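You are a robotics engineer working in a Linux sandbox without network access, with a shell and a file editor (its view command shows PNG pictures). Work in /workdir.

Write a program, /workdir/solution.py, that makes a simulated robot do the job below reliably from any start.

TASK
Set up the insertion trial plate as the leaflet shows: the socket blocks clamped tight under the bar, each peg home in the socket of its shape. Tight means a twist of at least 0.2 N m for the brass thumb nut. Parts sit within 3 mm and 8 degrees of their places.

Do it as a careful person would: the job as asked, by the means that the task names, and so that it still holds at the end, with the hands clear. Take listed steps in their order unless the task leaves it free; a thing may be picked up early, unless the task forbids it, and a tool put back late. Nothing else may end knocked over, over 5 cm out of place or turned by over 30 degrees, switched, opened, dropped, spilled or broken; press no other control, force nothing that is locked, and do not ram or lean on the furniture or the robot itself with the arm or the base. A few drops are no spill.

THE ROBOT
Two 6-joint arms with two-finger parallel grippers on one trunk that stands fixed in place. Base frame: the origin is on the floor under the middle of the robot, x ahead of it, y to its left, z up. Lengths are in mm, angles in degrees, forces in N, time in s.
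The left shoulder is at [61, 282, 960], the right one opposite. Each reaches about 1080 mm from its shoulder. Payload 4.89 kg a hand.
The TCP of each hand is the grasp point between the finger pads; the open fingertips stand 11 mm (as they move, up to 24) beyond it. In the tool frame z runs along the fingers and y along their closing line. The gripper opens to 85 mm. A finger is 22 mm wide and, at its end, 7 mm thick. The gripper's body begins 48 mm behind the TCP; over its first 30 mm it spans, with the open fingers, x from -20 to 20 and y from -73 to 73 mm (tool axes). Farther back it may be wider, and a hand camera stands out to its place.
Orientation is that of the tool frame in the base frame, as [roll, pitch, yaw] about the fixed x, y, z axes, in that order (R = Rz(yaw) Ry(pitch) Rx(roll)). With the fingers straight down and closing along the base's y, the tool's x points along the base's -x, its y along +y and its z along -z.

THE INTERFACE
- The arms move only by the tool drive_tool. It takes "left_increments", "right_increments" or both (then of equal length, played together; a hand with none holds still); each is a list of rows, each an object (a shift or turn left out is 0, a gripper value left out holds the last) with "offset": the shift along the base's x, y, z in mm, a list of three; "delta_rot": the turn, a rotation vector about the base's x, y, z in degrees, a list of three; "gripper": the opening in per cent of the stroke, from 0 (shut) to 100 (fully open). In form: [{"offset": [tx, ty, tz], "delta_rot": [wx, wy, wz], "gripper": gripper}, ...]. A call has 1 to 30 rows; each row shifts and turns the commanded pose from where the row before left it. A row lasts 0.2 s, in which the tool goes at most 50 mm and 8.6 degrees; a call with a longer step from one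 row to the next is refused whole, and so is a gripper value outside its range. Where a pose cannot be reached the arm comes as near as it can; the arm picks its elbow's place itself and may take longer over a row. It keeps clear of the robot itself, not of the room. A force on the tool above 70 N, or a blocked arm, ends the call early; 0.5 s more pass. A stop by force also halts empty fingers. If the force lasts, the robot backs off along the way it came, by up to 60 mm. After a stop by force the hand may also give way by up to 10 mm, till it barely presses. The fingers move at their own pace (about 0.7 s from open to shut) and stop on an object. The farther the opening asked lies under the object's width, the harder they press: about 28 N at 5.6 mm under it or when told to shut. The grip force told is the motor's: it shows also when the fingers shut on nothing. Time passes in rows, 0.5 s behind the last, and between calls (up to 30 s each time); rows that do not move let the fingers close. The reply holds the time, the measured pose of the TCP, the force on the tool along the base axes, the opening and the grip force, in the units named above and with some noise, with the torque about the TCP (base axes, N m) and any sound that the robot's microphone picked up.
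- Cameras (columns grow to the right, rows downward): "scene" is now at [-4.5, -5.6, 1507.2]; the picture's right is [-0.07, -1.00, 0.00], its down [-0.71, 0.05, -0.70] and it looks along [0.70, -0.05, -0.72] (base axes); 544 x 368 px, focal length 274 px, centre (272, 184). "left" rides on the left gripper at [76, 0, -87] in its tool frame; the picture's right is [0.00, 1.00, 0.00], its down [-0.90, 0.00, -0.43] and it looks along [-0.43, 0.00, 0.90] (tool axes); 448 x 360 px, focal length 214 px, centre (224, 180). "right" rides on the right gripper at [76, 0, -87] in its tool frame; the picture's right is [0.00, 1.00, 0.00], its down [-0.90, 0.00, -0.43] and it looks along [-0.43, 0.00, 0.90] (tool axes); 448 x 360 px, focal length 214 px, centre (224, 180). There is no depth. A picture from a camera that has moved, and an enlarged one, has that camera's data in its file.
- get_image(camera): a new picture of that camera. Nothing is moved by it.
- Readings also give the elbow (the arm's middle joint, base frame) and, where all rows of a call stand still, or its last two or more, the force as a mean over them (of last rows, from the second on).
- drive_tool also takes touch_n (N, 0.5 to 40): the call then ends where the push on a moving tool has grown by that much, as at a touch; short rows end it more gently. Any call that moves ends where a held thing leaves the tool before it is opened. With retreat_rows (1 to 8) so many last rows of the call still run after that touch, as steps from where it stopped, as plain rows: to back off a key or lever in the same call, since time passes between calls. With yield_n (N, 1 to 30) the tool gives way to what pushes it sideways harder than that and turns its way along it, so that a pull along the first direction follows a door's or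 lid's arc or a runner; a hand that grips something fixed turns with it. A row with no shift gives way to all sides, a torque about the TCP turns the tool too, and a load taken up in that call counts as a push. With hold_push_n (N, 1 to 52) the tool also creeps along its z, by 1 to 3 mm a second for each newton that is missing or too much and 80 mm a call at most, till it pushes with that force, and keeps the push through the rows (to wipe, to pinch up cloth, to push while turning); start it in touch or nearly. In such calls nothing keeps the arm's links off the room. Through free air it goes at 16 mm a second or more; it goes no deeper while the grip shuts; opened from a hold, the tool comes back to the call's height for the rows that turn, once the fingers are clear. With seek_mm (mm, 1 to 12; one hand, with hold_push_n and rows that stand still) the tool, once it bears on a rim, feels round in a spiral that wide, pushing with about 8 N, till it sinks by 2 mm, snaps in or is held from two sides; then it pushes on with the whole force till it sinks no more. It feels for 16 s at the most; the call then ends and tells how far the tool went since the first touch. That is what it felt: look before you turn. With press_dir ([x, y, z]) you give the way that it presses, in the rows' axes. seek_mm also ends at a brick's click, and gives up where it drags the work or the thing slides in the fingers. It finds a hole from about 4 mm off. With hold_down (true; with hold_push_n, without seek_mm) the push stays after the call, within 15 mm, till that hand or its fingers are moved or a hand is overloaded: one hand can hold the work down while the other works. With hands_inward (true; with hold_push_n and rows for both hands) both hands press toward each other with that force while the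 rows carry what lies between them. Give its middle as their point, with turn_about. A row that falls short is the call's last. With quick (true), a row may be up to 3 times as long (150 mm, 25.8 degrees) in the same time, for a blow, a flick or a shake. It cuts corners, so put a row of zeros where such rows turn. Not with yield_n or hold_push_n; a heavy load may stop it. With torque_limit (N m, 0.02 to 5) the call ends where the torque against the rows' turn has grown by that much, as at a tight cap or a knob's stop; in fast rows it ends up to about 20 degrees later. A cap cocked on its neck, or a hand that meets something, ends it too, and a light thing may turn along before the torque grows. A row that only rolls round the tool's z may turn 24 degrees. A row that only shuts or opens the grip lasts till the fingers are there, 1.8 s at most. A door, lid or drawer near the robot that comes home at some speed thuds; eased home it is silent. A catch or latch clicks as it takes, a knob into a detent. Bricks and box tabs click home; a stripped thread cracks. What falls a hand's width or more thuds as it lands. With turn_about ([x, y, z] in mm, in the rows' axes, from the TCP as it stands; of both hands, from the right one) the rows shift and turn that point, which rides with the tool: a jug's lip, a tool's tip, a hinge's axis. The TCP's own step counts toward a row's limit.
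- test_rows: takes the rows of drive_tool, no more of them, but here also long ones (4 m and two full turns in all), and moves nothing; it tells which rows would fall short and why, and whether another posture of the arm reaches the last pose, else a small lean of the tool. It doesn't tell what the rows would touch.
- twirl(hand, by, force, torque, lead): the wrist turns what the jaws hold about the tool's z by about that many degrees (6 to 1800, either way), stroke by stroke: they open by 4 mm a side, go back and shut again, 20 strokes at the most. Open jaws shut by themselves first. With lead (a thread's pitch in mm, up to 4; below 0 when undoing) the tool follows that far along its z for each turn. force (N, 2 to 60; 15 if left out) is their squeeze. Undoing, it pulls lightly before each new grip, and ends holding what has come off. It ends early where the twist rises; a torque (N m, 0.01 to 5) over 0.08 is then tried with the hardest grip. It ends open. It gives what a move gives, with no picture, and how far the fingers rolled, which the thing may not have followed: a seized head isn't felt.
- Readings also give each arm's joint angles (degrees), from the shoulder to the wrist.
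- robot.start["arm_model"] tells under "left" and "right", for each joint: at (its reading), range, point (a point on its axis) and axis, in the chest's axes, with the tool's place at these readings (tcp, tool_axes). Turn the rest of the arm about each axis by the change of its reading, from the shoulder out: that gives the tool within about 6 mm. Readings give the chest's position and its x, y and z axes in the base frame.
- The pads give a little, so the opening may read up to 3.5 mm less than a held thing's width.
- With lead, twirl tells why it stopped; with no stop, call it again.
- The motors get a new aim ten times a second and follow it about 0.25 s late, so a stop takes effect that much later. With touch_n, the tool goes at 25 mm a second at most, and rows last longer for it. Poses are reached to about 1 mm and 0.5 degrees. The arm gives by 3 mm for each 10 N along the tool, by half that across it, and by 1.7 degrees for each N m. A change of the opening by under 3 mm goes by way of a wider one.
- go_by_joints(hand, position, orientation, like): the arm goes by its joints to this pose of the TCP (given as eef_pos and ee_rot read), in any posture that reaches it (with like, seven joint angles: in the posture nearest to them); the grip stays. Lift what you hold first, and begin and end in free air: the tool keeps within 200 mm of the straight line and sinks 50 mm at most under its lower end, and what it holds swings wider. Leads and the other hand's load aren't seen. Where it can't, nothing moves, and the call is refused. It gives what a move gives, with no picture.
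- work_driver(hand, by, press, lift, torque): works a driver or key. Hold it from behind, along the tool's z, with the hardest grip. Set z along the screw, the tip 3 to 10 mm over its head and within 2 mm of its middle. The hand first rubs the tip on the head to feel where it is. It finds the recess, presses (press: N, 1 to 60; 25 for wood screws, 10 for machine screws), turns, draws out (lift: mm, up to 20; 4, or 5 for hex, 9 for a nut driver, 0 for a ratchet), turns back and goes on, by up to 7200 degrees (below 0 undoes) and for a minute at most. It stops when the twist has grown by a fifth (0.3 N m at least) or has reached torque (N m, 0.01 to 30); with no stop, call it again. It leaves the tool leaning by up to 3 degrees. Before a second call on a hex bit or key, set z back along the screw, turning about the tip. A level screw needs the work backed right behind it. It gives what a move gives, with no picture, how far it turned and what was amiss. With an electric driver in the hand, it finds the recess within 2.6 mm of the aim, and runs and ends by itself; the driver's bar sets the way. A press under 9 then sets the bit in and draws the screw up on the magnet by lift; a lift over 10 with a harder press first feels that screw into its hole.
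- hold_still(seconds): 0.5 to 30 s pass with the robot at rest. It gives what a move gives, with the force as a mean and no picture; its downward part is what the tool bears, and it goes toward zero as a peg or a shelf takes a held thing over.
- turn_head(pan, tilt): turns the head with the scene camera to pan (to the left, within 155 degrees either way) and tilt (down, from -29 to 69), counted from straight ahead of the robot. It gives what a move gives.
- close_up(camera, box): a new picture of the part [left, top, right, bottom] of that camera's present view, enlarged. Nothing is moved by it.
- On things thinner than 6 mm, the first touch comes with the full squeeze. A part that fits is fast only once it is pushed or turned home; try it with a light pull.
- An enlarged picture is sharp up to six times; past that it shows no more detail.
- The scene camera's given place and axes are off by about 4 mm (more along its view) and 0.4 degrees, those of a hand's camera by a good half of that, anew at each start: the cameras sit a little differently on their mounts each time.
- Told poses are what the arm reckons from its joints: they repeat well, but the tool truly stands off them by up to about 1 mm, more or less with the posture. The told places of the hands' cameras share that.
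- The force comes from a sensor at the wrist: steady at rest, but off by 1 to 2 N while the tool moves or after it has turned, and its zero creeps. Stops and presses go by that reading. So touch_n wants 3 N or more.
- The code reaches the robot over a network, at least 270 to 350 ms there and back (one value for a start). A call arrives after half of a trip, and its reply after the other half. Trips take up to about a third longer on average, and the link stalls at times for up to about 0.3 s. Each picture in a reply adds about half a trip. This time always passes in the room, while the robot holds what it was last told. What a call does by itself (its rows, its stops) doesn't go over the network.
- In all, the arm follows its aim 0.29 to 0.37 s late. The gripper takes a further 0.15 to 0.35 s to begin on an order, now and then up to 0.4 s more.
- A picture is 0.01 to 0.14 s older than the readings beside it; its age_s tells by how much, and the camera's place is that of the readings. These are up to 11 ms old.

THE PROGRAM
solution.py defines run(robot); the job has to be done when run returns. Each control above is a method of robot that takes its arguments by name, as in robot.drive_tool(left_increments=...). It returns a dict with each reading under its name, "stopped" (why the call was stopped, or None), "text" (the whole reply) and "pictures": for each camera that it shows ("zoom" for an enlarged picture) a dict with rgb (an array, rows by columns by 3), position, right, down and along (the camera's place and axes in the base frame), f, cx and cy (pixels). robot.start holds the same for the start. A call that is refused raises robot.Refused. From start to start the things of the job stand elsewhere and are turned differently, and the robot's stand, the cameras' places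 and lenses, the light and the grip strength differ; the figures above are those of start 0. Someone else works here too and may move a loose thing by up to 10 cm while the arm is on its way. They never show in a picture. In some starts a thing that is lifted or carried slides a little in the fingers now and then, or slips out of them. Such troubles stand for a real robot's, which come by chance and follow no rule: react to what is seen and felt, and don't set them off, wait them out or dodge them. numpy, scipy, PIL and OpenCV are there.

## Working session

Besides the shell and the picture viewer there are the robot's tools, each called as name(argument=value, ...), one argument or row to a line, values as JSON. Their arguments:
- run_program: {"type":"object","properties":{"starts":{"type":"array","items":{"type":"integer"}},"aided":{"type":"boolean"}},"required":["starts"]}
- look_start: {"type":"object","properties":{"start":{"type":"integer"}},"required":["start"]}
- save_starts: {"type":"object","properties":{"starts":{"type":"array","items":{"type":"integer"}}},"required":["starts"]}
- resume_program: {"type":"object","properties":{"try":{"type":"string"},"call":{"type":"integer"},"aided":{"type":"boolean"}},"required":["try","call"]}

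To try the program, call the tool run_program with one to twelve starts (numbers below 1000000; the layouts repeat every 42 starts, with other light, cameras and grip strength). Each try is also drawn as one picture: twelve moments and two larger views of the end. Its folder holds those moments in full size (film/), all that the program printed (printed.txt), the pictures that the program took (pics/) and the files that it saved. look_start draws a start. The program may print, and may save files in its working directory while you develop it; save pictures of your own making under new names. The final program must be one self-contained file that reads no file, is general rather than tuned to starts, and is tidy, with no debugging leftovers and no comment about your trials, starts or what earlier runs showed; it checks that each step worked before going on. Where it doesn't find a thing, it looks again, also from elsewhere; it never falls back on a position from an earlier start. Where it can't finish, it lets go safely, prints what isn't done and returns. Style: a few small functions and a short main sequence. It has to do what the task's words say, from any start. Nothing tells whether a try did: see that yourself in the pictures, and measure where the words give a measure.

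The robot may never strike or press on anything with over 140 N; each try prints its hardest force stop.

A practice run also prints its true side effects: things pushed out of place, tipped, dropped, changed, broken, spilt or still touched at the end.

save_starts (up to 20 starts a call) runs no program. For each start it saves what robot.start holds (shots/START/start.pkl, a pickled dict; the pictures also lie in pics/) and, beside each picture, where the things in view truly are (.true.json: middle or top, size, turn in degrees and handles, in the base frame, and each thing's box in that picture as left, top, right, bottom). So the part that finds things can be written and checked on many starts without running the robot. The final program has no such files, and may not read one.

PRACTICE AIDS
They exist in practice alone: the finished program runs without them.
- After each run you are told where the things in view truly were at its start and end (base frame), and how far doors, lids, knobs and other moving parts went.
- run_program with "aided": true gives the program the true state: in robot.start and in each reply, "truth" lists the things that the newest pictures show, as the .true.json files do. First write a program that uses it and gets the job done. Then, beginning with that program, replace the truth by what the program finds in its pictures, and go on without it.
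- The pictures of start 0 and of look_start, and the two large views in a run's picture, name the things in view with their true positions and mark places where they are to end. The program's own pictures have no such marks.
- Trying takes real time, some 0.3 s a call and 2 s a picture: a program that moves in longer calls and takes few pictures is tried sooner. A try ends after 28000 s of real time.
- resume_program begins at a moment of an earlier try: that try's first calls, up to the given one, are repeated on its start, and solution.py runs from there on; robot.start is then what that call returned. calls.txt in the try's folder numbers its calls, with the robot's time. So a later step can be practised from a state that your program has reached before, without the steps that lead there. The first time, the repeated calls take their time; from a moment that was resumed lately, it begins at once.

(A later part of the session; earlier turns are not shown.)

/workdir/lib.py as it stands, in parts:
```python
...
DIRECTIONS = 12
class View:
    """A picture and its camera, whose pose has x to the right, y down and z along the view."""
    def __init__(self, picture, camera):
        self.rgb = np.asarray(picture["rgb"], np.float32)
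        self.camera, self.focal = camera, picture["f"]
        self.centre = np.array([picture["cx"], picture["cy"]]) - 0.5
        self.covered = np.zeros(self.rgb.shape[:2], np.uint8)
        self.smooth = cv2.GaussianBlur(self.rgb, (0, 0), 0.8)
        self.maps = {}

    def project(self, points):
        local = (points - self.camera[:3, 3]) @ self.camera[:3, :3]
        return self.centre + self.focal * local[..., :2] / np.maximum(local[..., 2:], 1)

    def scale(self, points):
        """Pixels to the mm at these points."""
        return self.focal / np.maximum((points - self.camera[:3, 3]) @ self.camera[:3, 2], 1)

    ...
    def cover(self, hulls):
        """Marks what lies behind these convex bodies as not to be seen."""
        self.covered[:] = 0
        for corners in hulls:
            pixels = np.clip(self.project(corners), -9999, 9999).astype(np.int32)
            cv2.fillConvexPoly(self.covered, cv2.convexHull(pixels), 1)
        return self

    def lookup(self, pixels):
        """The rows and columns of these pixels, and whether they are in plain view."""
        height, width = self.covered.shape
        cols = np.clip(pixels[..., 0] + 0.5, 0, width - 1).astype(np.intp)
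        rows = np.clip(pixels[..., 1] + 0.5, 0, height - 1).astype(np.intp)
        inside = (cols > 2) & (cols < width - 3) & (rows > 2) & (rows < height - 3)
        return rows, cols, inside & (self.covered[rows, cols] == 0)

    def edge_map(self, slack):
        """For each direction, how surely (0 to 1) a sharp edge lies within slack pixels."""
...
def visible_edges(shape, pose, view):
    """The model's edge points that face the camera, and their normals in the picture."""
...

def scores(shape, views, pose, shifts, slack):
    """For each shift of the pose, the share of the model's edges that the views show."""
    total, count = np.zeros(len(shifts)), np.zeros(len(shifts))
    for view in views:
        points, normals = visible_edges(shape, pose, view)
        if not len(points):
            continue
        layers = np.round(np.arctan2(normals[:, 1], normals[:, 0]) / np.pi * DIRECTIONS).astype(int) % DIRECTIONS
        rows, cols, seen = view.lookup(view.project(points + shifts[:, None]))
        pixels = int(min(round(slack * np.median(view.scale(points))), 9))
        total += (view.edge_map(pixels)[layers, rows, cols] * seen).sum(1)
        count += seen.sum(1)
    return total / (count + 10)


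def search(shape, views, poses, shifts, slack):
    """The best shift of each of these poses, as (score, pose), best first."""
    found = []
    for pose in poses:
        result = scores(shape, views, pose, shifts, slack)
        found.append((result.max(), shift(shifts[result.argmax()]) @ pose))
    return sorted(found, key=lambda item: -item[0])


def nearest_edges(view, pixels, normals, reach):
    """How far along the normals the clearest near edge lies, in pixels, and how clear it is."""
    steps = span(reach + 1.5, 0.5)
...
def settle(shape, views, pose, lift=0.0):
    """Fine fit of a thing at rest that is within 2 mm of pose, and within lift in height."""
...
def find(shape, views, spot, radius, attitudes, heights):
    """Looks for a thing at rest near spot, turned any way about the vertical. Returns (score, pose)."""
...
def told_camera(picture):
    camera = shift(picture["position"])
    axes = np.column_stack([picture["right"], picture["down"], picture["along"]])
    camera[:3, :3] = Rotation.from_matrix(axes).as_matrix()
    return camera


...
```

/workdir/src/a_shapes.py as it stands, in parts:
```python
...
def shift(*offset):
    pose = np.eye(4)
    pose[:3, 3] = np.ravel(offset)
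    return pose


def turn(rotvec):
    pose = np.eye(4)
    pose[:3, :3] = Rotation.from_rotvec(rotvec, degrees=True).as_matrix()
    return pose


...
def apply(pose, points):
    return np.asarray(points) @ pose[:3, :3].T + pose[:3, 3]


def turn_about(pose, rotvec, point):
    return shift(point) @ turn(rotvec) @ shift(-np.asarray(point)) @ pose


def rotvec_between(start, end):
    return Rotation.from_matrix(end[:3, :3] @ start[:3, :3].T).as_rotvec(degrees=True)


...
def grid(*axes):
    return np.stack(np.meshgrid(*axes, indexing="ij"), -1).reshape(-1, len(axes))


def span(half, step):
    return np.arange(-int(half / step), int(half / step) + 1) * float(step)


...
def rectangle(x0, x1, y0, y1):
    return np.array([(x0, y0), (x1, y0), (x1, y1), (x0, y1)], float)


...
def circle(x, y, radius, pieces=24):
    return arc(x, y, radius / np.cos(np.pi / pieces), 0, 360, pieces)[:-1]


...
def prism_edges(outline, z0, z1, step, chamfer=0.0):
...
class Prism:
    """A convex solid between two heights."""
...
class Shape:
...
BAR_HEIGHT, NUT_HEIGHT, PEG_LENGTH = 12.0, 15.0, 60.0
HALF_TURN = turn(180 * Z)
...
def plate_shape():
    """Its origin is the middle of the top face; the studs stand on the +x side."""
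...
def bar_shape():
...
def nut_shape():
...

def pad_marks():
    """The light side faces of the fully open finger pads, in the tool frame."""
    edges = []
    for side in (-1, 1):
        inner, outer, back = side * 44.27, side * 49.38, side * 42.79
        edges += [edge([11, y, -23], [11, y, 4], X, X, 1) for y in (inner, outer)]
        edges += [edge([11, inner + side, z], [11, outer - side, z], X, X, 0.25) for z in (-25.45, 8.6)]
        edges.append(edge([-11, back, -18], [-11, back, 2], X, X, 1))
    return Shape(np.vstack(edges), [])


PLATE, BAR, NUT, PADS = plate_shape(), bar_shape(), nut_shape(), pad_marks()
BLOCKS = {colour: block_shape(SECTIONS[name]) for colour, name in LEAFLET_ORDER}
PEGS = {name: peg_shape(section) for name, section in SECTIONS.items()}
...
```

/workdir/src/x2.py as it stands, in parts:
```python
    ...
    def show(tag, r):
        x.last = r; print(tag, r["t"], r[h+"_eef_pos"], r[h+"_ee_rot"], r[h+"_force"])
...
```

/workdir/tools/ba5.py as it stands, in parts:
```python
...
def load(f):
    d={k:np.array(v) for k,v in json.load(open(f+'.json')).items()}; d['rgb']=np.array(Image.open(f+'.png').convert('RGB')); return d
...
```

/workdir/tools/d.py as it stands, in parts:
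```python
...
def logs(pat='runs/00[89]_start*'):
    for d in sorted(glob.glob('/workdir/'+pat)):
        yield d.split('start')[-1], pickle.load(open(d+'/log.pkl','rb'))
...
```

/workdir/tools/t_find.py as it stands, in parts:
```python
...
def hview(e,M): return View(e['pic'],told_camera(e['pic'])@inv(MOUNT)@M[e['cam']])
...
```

View /workdir/pics/a.png

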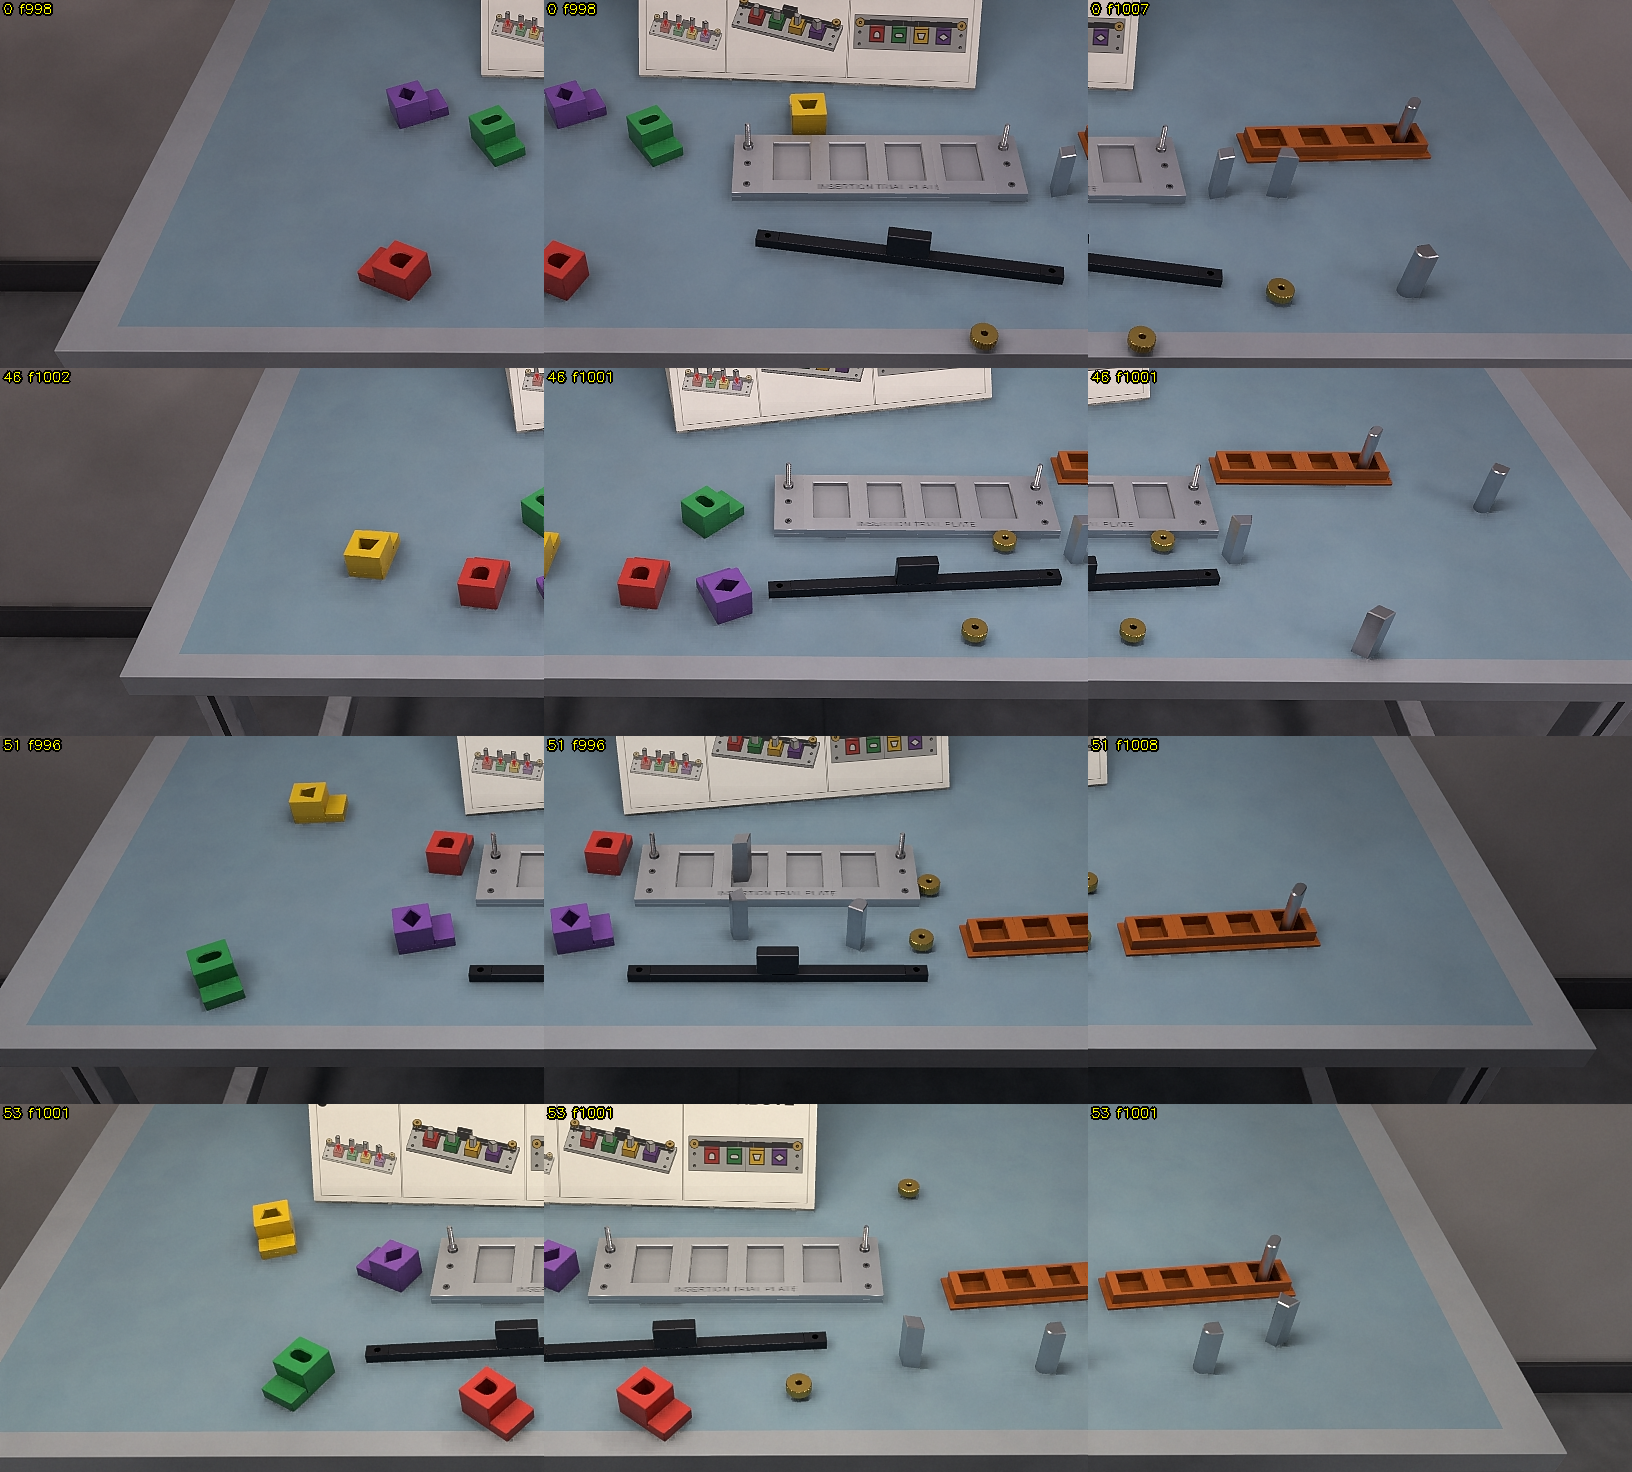

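```bash
cd /workdir/tools && cat > t_col.py <<'EOF'
from t_find import *
rows={}
for s,L in logs():
    V=[View(e['pic'],told_camera(e['pic'])) for e in L if e['tag']=='survey']
    T=[e for e in L if e['tag']=='scene'][0]['truth']
    def samp(P):
        out=[]
        for v in V:
            r,c,ok=v.lookup(v.project(P)); out.append(v.smooth[r[ok],c[ok]])
        return np.vstack(out)
    mat=np.median(samp(grid(np.arange(650,1000,10),np.arange(-500,500,10),[740])),0)
    hsv=lambda a:cv2.cvtColor(np.float32(a)[None]/255,cv2.COLOR_RGB2HSV)[0]
    rows.setdefault('mat',[]).append(hsv([mat])[0].tolist()*2)
    for t in T:
        if 'peg' in t['name'] and 'holder' not in t['name']: continue
        h=hsv(samp(grid(span(9,2),span(9,2),[0])+t['centre'])) if 'nut' in t['name'] or 'block' in t['name'] else hsv(samp(apply(shift(t['centre'])@turn(t['yaw']*Z),grid(span(20,2),span(4,2),[0])))) if t['name']!='leaflet' else hsv(samp(grid([0],span(100,5),[-120])+t['centre']))
        if len(h)==0: continue
        if 'red' in t['name']: h[:,0]=(h[:,0]+180)%360-180
        if 'bar' not in t['name'] and t['name']!='leaflet':
            h=h[(h[:,1]>.35)&(abs(h[:,0]-205)>25)]
        rows.setdefault(t['name'],[]).append([*np.percentile(h,15,axis=0),*np.percentile(h,85,axis=0)])
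for k,v in rows.items():
    v=np.array(v);print(k.ljust(20),len(v),v[:,:3].min(0),v[:,:3].max(0),v[:,3:].min(0),v[:,3:].max(0))
for s,L in logs():
    print([ (t['name'],t['centre'],t['size'],t['yaw']) for t in L[0]['truth'] if t['name'] in('leaflet',)])
EOF
python t_col.py
```

```text
mat                  13 [192.65   0.14   0.51] [216.27   0.33   0.7 ] [192.65   0.14   0.51] [216.27   0.33   0.7 ]
red socket block     13 [-1.39  0.64  0.15] [2.78 0.78 0.46] [0.04 0.7  0.5 ] [4.21 0.95 0.88]
green socket block   13 [131.27   0.54   0.1 ] [143.09   0.74   0.37] [134.06   0.63   0.24] [153.04   0.87   0.63]
yellow socket block  13 [37.53  0.63  0.25] [48.67  0.92  0.62] [42.75  0.79  0.61] [52.09  0.98  0.99]
purple socket block  13 [250.04   0.46   0.14] [277.54   0.59   0.4 ] [264.03   0.52   0.34] [281.87   0.72   0.81]
clamp bar            13 [209.81   0.13   0.09] [218.71   0.5    0.14] [215.43   0.19   0.11] [244.26   0.54   0.19]
brass thumb nut      26 [36.07  0.42  0.23] [43.7   0.56  0.39] [38.53  0.54  0.29] [56.36  0.69  0.61]
[]
[]
[]
[]
[]
[]
[]
[]
[]
[]
[]
[]
[]
```

```bash
cd /workdir && python - <<'EOF'
s=open('src/a_shapes.py').read()
s=s.replace('''def pad_marks():''','''def holder_shape():
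    flange, body = rectangle(-106, 106, -25, 25), rectangle(-100, 100, -20, 20)
    edges = [prism_edges(flange, 0, 3, 6), prism_edges(body, 3, 18, 6)]
    return Shape(np.vstack(edges), [Prism(flange, 0, 3), Prism(body, 0, 18)], twins=[np.eye(4), HALF_TURN])


def any_peg_shape():
    """A round rod that looks enough like every peg to spot one."""
    section = circle(0, 0, 10, 12)
    return Shape(prism_edges(section, 0, PEG_LENGTH, 3), [Prism(section, 0, PEG_LENGTH)])


def pad_marks():''')
s=s.replace("PLATE, BAR, NUT, PADS = plate_shape(), bar_shape(), nut_shape(), pad_marks()","PLATE, BAR, NUT = plate_shape(), bar_shape(), nut_shape()\nHOLDER, ANY_PEG, PADS = holder_shape(), any_peg_shape(), pad_marks()")
open('src/a_shapes.py','w').write(s)
EOF
cat src/a_shapes.py src/b_vision.py src/c_arm.py > lib.py; cd tools; cat > t_sweep.py <<'EOF'
from t_find import *
from scipy.ndimage import maximum_filter
for s,L in logs():
    V=[View(e['pic'],told_camera(e['pic'])) for e in L if e['tag']=='survey']
    T=[e for e in L if e['tag']=='scene'][0]['truth']
    t0=time.time()
    mid=np.array([860,0,752.])
    f=search(PLATE,V[1:2],[shift(mid)@turn(a*Z) for a in span(12,1.5)],grid(span(140,4),span(260,4),[0]),2.5)
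    sc,P=settle(PLATE,V,search(PLATE,V,[turn_about(f[0][1],a*Z,f[0][1][:3,3]) for a in span(1.5,.5)],grid(span(4,1),span(4,1),[0]),1)[0][1])
    t1=time.time()
    xs,ys=np.arange(560,1080,3.),np.arange(-720,640,3.)
    G=grid(xs,ys,[0]); best=np.zeros(len(G))
    for y in np.arange(-640,640,160):
        m=(G[:,1]>=y-80)&(G[:,1]<y+80); c=np.array([820,y,740.])
        best[m]=scores(ANY_PEG,V,shift(c),G[m]+[0,0,740]-c,2)
    B=best.reshape(len(xs),len(ys));pk=np.flatnonzero((B==maximum_filter(B,11)).ravel());pk=pk[np.argsort(-best[pk])][:40]
    out=[]
    for t in T:
        if t['name'].endswith('peg'):
            d=np.linalg.norm(G[pk,:2]-t['centre'][:2],axis=1);k=d.argmin();out.append('%s#%d %.2f d%.0f'%(t['name'][:4],k,best[pk[k]],d[k]))
    print(s,'plate %.2f/%.2f'%(f[0][0],sc),P[:3,3],'%.1f'%rotvec_between(np.eye(4),P)[2],'%.1fs %.1fs'%(t1-t0,time.time()-t1),out,best[pk[[5,10,20]]])
EOF
python t_sweep.py
```

```text
0 plate 0.86/0.81 [ 833.22 -108.8   752.67] -0.4 39.5s 2.2s ['arch#0 0.68 d12', 'oval#4 0.54 d17', 'keys#10 0.51 d11', 'diam#1 0.62 d11'] [0.54 0.51 0.46]
43 plate 0.83/0.75 [841.23 -45.62 754.01] -0.1 19.3s 2.1s ['arch#0 0.63 d4', 'oval#5 0.52 d14', 'keys#2 0.60 d6', 'diam#1 0.61 d7'] [0.52 0.48 0.44]
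44 plate 0.87/0.81 [835.43 105.03 753.67] 0.5 23.4s 2.3s ['arch#0 0.62 d5', 'oval#2 0.56 d12', 'keys#4 0.54 d3', 'diam#1 0.60 d4'] [0.53 0.5  0.44]
45 plate 0.83/0.79 [838.94   5.48 751.38] -0.2 23.2s 2.2s ['arch#2 0.61 d5', 'oval#3 0.55 d4', 'keys#0 0.63 d9', 'diam#1 0.63 d8'] [0.51 0.47 0.43]
46 plate 0.86/0.81 [ 886.18 -152.56  751.8 ] -0.3 16.7s 2.9s ['arch#1 0.66 d5', 'keys#2 0.64 d2', 'diam#0 0.67 d1'] [0.53 0.5  0.43]
47 plate 0.86/0.78 [ 844.27 -101.79  752.15] 0.0 18.7s 2.1s ['arch#1 0.67 d8', 'oval#2 0.57 d18', 'keys#0 0.68 d4', 'diam#3 0.54 d7'] [0.52 0.5  0.46]
48 plate 0.87/0.82 [835.78  54.87 750.72] -0.0 23.3s 2.2s ['arch#0 0.72 d9', 'oval#1 0.62 d5', 'keys#3 0.59 d7', 'diam#2 0.61 d9'] [0.56 0.51 0.48]
49 plate 0.77/0.63 [839.78 -51.89 753.85] -0.3 28.2s 2.4s ['arch#0 0.62 d9', 'oval#3 0.52 d16', 'keys#1 0.56 d9', 'diam#2 0.54 d6'] [0.5  0.43 0.38]
50 plate 0.82/0.75 [839.76   3.81 754.93] 0.1 17.5s 2.1s ['arch#0 0.59 d6', 'oval#2 0.52 d14', 'keys#1 0.57 d6', 'diam#3 0.50 d5'] [0.49 0.46 0.42]
51 plate 0.85/0.78 [885.13   4.18 753.17] 0.1 18.4s 3.7s ['arch#1 0.63 d6', 'oval#4 0.56 d10', 'keys#5 0.54 d3', 'diam#0 0.63 d10'] [0.54 0.49 0.46]
52 plate 0.86/0.79 [834.34  95.88 752.29] 0.2 25.1s 2.6s ['arch#0 0.72 d5', 'oval#1 0.67 d10', 'keys#4 0.55 d5', 'diam#2 0.60 d2'] [0.54 0.51 0.47]
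53 plate 0.86/0.82 [839.66  49.94 752.45] 0.4 30.3s 2.5s ['arch#0 0.73 d5', 'oval#4 0.57 d13', 'keys#1 0.60 d11', 'diam#2 0.58 d5'] [0.54 0.51 0.46]
54 plate 0.77/0.71 [ 832.82 -101.21  751.15] 0.4 26.5s 2.2s ['arch#1 0.54 d6', 'oval#6 0.44 d9', 'keys#7 0.43 d5', 'diam#0 0.62 d4'] [0.44 0.42 0.39]
```

```bash
cd /workdir && python - <<'EOF'
s=open('src/b_vision.py').read()
a=s.index("def scores(");b=s.index("def search(")
s=s[:a]+'''def scores(shape, views, pose, shifts, slack):
    """For each shift of the pose, the share of the model's edges that the views show."""
    total, count = np.zeros((2, len(shifts)))
    for view in views:
        points, normals = visible_edges(shape, pose, view)
        if slack and len(points) > 120:
            points, normals = (a[::len(a) // 120 + 1] for a in (points, normals))
        if not len(points):
            continue
        layers = np.round(np.arctan2(normals[:, 1], normals[:, 0]) / np.pi * DIRECTIONS).astype(int) % DIRECTIONS
        maps = view.edge_map(int(min(round(slack * np.median(view.scale(points))), 9)))
        height, width = view.covered.shape
        lens = view.camera[:3, :3] @ np.array([[view.focal, 0, 0], [0, view.focal, 0], [*view.centre + 0.5, 1]])
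        start, moves = np.float32((points - view.camera[:3, 3]) @ lens).T, np.float32(shifts @ lens).T
        for first in range(0, len(shifts), 256):
            some = slice(first, first + 256)
            u, v, depth = start[:, None] + moves[:, some, None]
            pixels = (np.clip(v / depth, 0, height - 1).astype(np.int32) * width
                      + np.clip(u / depth, 0, width - 1).astype(np.int32))
            seen = view.covered.take(pixels) == 0
            total[some] += (maps.take(pixels + np.int32(layers * height * width)) * seen).sum(1)
            count[some] += seen.sum(1)
    return total / (count + 10)


'''+s[b:]
s=s.replace('''        self.covered = np.zeros(self.rgb.shape[:2], np.uint8)
''','''        self.cover([])
''')
s=s.replace('''        self.covered[:] = 0
''','''        self.covered = np.ones(self.rgb.shape[:2], np.uint8)
        self.covered[3:-3, 3:-3] = 0
''')
s=s.replace('''        inside = (cols > 2) & (cols < width - 3) & (rows > 2) & (rows < height - 3)
        return rows, cols, inside & (self.covered[rows, cols] == 0)''','''        return rows, cols, self.covered[rows, cols] == 0''')
open('src/b_vision.py','w').write(s)
EOF
cat src/a_shapes.py src/b_vision.py src/c_arm.py > lib.py; cd tools; export OMP_NUM_THREADS=1 OPENBLAS_NUM_THREADS=1; cat > t_sweep.py <<'EOF'
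from t_find import *
from scipy.ndimage import maximum_filter
for s,L in list(logs())[::2]:
    V=[View(e['pic'],told_camera(e['pic'])) for e in L if e['tag']=='survey']
    T=[e for e in L if e['tag']=='scene'][0]['truth']
    t0=time.time()
    mid=np.array([860,0,752.])
    f=search(PLATE,V[1:2],[shift(mid)@turn(a*Z) for a in span(12,1.5)],grid(span(140,4),span(260,4),[0]),2.5)
    t1=time.time()
    xs,ys=np.arange(560,1080,3.),np.arange(-720,640,3.)
    G=grid(xs,ys,[0]); best=np.zeros(len(G))
    for y in np.arange(-640,640,160):
        m=(G[:,1]>=y-80)&(G[:,1]<y+80); c=np.array([820,y,740.])
        best[m]=scores(ANY_PEG,V,shift(c),G[m]+[0,0,740]-c,2)
    B=best.reshape(len(xs),len(ys));pk=np.flatnonzero((B==maximum_filter(B,11)).ravel());pk=pk[np.argsort(-best[pk])][:11]
    print(s,'%.1fs %.1fs'%(t1-t0,time.time()-t1))
    for k in pk:
        t=min(T,key=lambda t:np.linalg.norm(G[k,:2]-t['centre'][:2]));d=np.linalg.norm(G[k,:2]-t['centre'][:2])
        if d<35 and not t['name'].endswith('peg'): continue
        vs=[v for v in V if v.lookup(v.project(G[k]+[0,0,770]))[2]];t1=time.time()
        R={n:find(p,vs,G[k],8,[np.eye(4)],[0]) for n,p in PEGS.items()}
        b=max(R,key=lambda n:R[n][0])
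        print('   %.2f'%best[k],(t['name'][:4] if d<25 else '----'),b[:4],np.array([r[0] for r in R.values()]),int((rotvec_between(np.eye(4),R[b][1])[2]-t['yaw']+180)%360-180),'%.1fs'%(time.time()-t1))
EOF
python t_sweep.py
```

```text
0 1.0s 1.1s
   0.68 arch arch [0.67 0.57 0.59 0.46] -4 0.5s
   0.62 diam arch [0.59 0.52 0.55 0.55] 124 1.0s
   0.55 ---- keys [0.57 0.58 0.61 0.58] 149 0.8s
   0.55 ---- keys [0.42 0.43 0.5  0.47] -89 0.5s
   0.54 oval oval [0.46 0.48 0.43 0.41] -179 0.4s
   0.54 ---- keys [0.57 0.43 0.58 0.56] -90 0.5s
   0.53 ---- diam [0.62 0.65 0.64 0.66] -50 1.0s
   0.52 ---- diam [0.58 0.65 0.66 0.66] -8 1.0s
   0.51 ---- keys [0.46 0.43 0.49 0.46] -83 0.5s
   0.51 keys keys [0.55 0.43 0.62 0.47] 0 0.5s
44 1.0s 0.9s
   0.62 arch arch [0.55 0.47 0.51 0.5 ] 0 0.5s
   0.60 diam diam [0.55 0.49 0.53 0.64] 0 1.0s
   0.56 oval arch [0.45 0.45 0.42 0.43] -84 1.0s
   0.54 arch diam [0.4  0.35 0.43 0.44] -70 0.5s
   0.54 keys keys [0.51 0.42 0.61 0.46] -1 0.6s
   0.53 ---- arch [0.58 0.44 0.58 0.54] 56 1.1s
   0.52 ---- keys [0.46 0.42 0.49 0.48] -139 0.5s
   0.51 ---- oval [0.35 0.35 0.3  0.28] 73 1.0s
   0.51 ---- diam [0.5 0.4 0.5 0.5] -107 1.0s
   0.51 ---- keys [0.37 0.43 0.49 0.48] 20 0.5s
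   0.50 ---- diam [0.41 0.38 0.44 0.48] -99 1.0s
46 1.0s 1.0s
   0.67 diam arch [0.61 0.58 0.59 0.61] -143 0.6s
   0.66 arch arch [0.65 0.47 0.55 0.56] 94 0.5s
   0.64 keys keys [0.53 0.52 0.56 0.49] 0 1.0s
   0.57 ---- arch [0.55 0.44 0.48 0.49] -169 0.5s
   0.55 ---- keys [0.51 0.46 0.54 0.52] -42 0.5s
   0.53 ---- oval [0.55 0.65 0.62 0.61] 142 0.9s
   0.53 ---- keys [0.47 0.37 0.52 0.48] -142 0.5s
   0.53 ---- diam [0.52 0.52 0.57 0.58] 178 0.8s
   0.50 ---- arch [0.36 0.34 0.31 0.28] 116 0.9s
   0.50 ---- keys [0.6  0.62 0.65 0.63] 149 0.9s
   0.50 ---- oval [0.34 0.39 0.32 0.29] 50 0.8s
48 0.8s 0.9s
   0.72 arch arch [0.64 0.52 0.58 0.53] -94 0.9s
   0.62 oval oval [0.5  0.55 0.49 0.54] 179 0.4s
   0.61 diam diam [0.57 0.53 0.52 0.58] 0 0.9s
   0.59 keys keys [0.61 0.43 0.62 0.6 ] -1 0.4s
   0.56 ---- keys [0.57 0.6  0.62 0.57] -178 0.9s
   0.56 ---- arch [0.48 0.44 0.4  0.41] -177 0.5s
   0.54 ---- keys [0.53 0.41 0.57 0.52] 152 0.4s
   0.54 ---- diam [0.47 0.42 0.48 0.49] -142 0.9s
   0.53 ---- diam [0.49 0.42 0.5  0.52] -143 0.8s
   0.52 ---- arch [0.5  0.36 0.49 0.5 ] 16 0.4s
   0.51 ---- diam [0.42 0.46 0.46 0.49] 149 0.9s
50 0.8s 0.7s
   0.59 arch arch [0.56 0.43 0.47 0.5 ] -4 0.5s
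   0.57 keys keys [0.52 0.37 0.56 0.54] 4 1.0s
   0.52 oval oval [0.44 0.49 0.42 0.44] 178 0.5s
   0.50 diam diam [0.42 0.43 0.4  0.5 ] -179 0.5s
   0.50 ---- arch [0.3  0.26 0.25 0.27] 150 1.0s
   0.49 ---- arch [0.5  0.39 0.48 0.48] -15 0.4s
   0.49 ---- oval [0.51 0.62 0.59 0.56] 84 0.7s
   0.48 ---- keys [0.35 0.3  0.4  0.4 ] 74 0.4s
   0.47 ---- keys [0.47 0.39 0.49 0.36] -163 0.8s
   0.47 ---- diam [0.43 0.33 0.45 0.45] -135 0.4s
   0.46 ---- diam [0.4  0.33 0.45 0.46] 117 0.4s
52 0.8s 0.6s
   0.72 arch arch [0.64 0.49 0.56 0.59] -2 0.8s
   0.67 oval arch [0.57 0.53 0.57 0.48] -69 0.8s
   0.60 diam arch [0.55 0.46 0.52 0.55] -128 1.0s
   0.56 ---- keys [0.44 0.47 0.49 0.43] 124 1.0s
   0.55 keys keys [0.51 0.49 0.55 0.46] 3 0.5s
   0.54 ---- keys [0.45 0.38 0.51 0.47] 87 0.5s
   0.54 ---- keys [0.48 0.56 0.56 0.55] 127 0.5s
   0.53 ---- keys [0.45 0.44 0.49 0.42] -95 0.5s
   0.52 ---- keys [0.57 0.55 0.61 0.57] -88 0.5s
   0.52 ---- keys [0.41 0.41 0.41 0.35] -4 1.0s
   0.51 ---- arch [0.4  0.38 0.36 0.38] 40 0.5s
54 0.7s 0.5s
   0.62 diam arch [0.56 0.48 0.52 0.53] 144 0.9s
   0.54 arch arch [0.5  0.44 0.38 0.36] 4 0.4s
   0.47 ---- keys [0.43 0.35 0.44 0.42] 12 0.4s
   0.46 ---- keys [0.49 0.39 0.5  0.49] -101 0.4s
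   0.44 ---- keys [0.34 0.31 0.41 0.41] 24 0.4s
   0.44 oval oval [0.39 0.45 0.39 0.35] 179 0.5s
   0.43 keys arch [0.44 0.31 0.44 0.43] -175 0.5s
   0.42 ---- keys [0.52 0.55 0.57 0.55] -161 0.4s
   0.42 ---- diam [0.35 0.28 0.34 0.38] -39 0.4s
   0.42 ---- oval [0.5  0.52 0.52 0.52] -152 0.5s
```

```bash
cd /workdir/tools; export OMP_NUM_THREADS=1 OPENBLAS_NUM_THREADS=1; cat > t_cls.py <<'EOF'
from t_find import *
data=[d for d in pickle.load(open('/tmp/fits.pkl','rb')) if d[5]>.3]
t0=time.time();n=0;other=[]
for s,t,e,M,P,sc,_,_ in data:
    v=hview(e,M);name=t['name'].split()[0]
    if not t['name'].endswith('peg'):
        if n%3==0: other.append((round(find(PEGS['keystone'],[v],np.array(t['centre']),16,[np.eye(4)],[0])[0],2),t['name'][:8]))
        n+=1;continue
    R={k:find(p,[v],np.array(t['centre'])+[6,-8,0],16,[np.eye(4)],[t['centre'][2]-770])[0] for k,p in PEGS.items()}
    print('%s %s %.2f/%.2f'%(s,name[:4],R[name],max(R[k] for k in R if k!=name)),end=' | ')
print(sorted(other)[::-1][:8],time.time()-t0)
EOF
python t_cls.py
```

```text
0 oval 0.53/0.36 | 0 arch 0.47/0.31 | 0 keys 0.50/0.35 | 0 diam 0.52/0.43 | 43 arch 0.66/0.49 | 43 oval 0.75/0.46 | 43 diam 0.70/0.52 | 43 keys 0.68/0.52 | 44 oval 0.62/0.42 | 44 diam 0.64/0.47 | 44 keys 0.66/0.42 | 44 arch 0.59/0.44 | 45 keys 0.55/0.47 | 45 oval 0.68/0.44 | 45 diam 0.57/0.41 | 45 arch 0.59/0.41 | 46 arch 0.53/0.33 | 46 diam 0.60/0.41 | 46 keys 0.52/0.41 | 47 oval 0.71/0.49 | 47 keys 0.69/0.57 | 47 arch 0.61/0.43 | 47 diam 0.63/0.50 | 48 oval 0.64/0.39 | 48 arch 0.66/0.50 | 48 diam 0.67/0.52 | 48 keys 0.68/0.53 | 49 oval 0.69/0.47 | 49 arch 0.68/0.51 | 49 keys 0.74/0.45 | 49 diam 0.70/0.58 | 50 arch 0.68/0.54 | 50 oval 0.62/0.38 | 50 keys 0.56/0.42 | 50 diam 0.52/0.44 | 51 diam 0.76/0.63 | 51 keys 0.68/0.52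 | 51 oval 0.68/0.42 | 51 arch 0.63/0.44 | 52 diam 0.51/0.42 | 52 arch 0.60/0.40 | 52 oval 0.65/0.43 | 52 keys 0.62/0.41 | 53 oval 0.67/0.46 | 53 keys 0.68/0.48 | 53 arch 0.71/0.49 | 53 diam 0.70/0.59 | 54 oval 0.68/0.46 | 54 arch 0.66/0.42 | 54 diam 0.59/0.47 | 54 keys 0.62/0.46 | [(np.float64(0.43), 'green so'), (np.float64(0.42), 'yellow s'), (np.float64(0.4), 'yellow s'), (np.float64(0.4), 'purple s'), (np.float64(0.39), 'green so'), (np.float64(0.39), 'clamp ba'), (np.float64(0.38), 'yellow s'), (np.float64(0.38), 'yellow s')] 42.04541635513306
```

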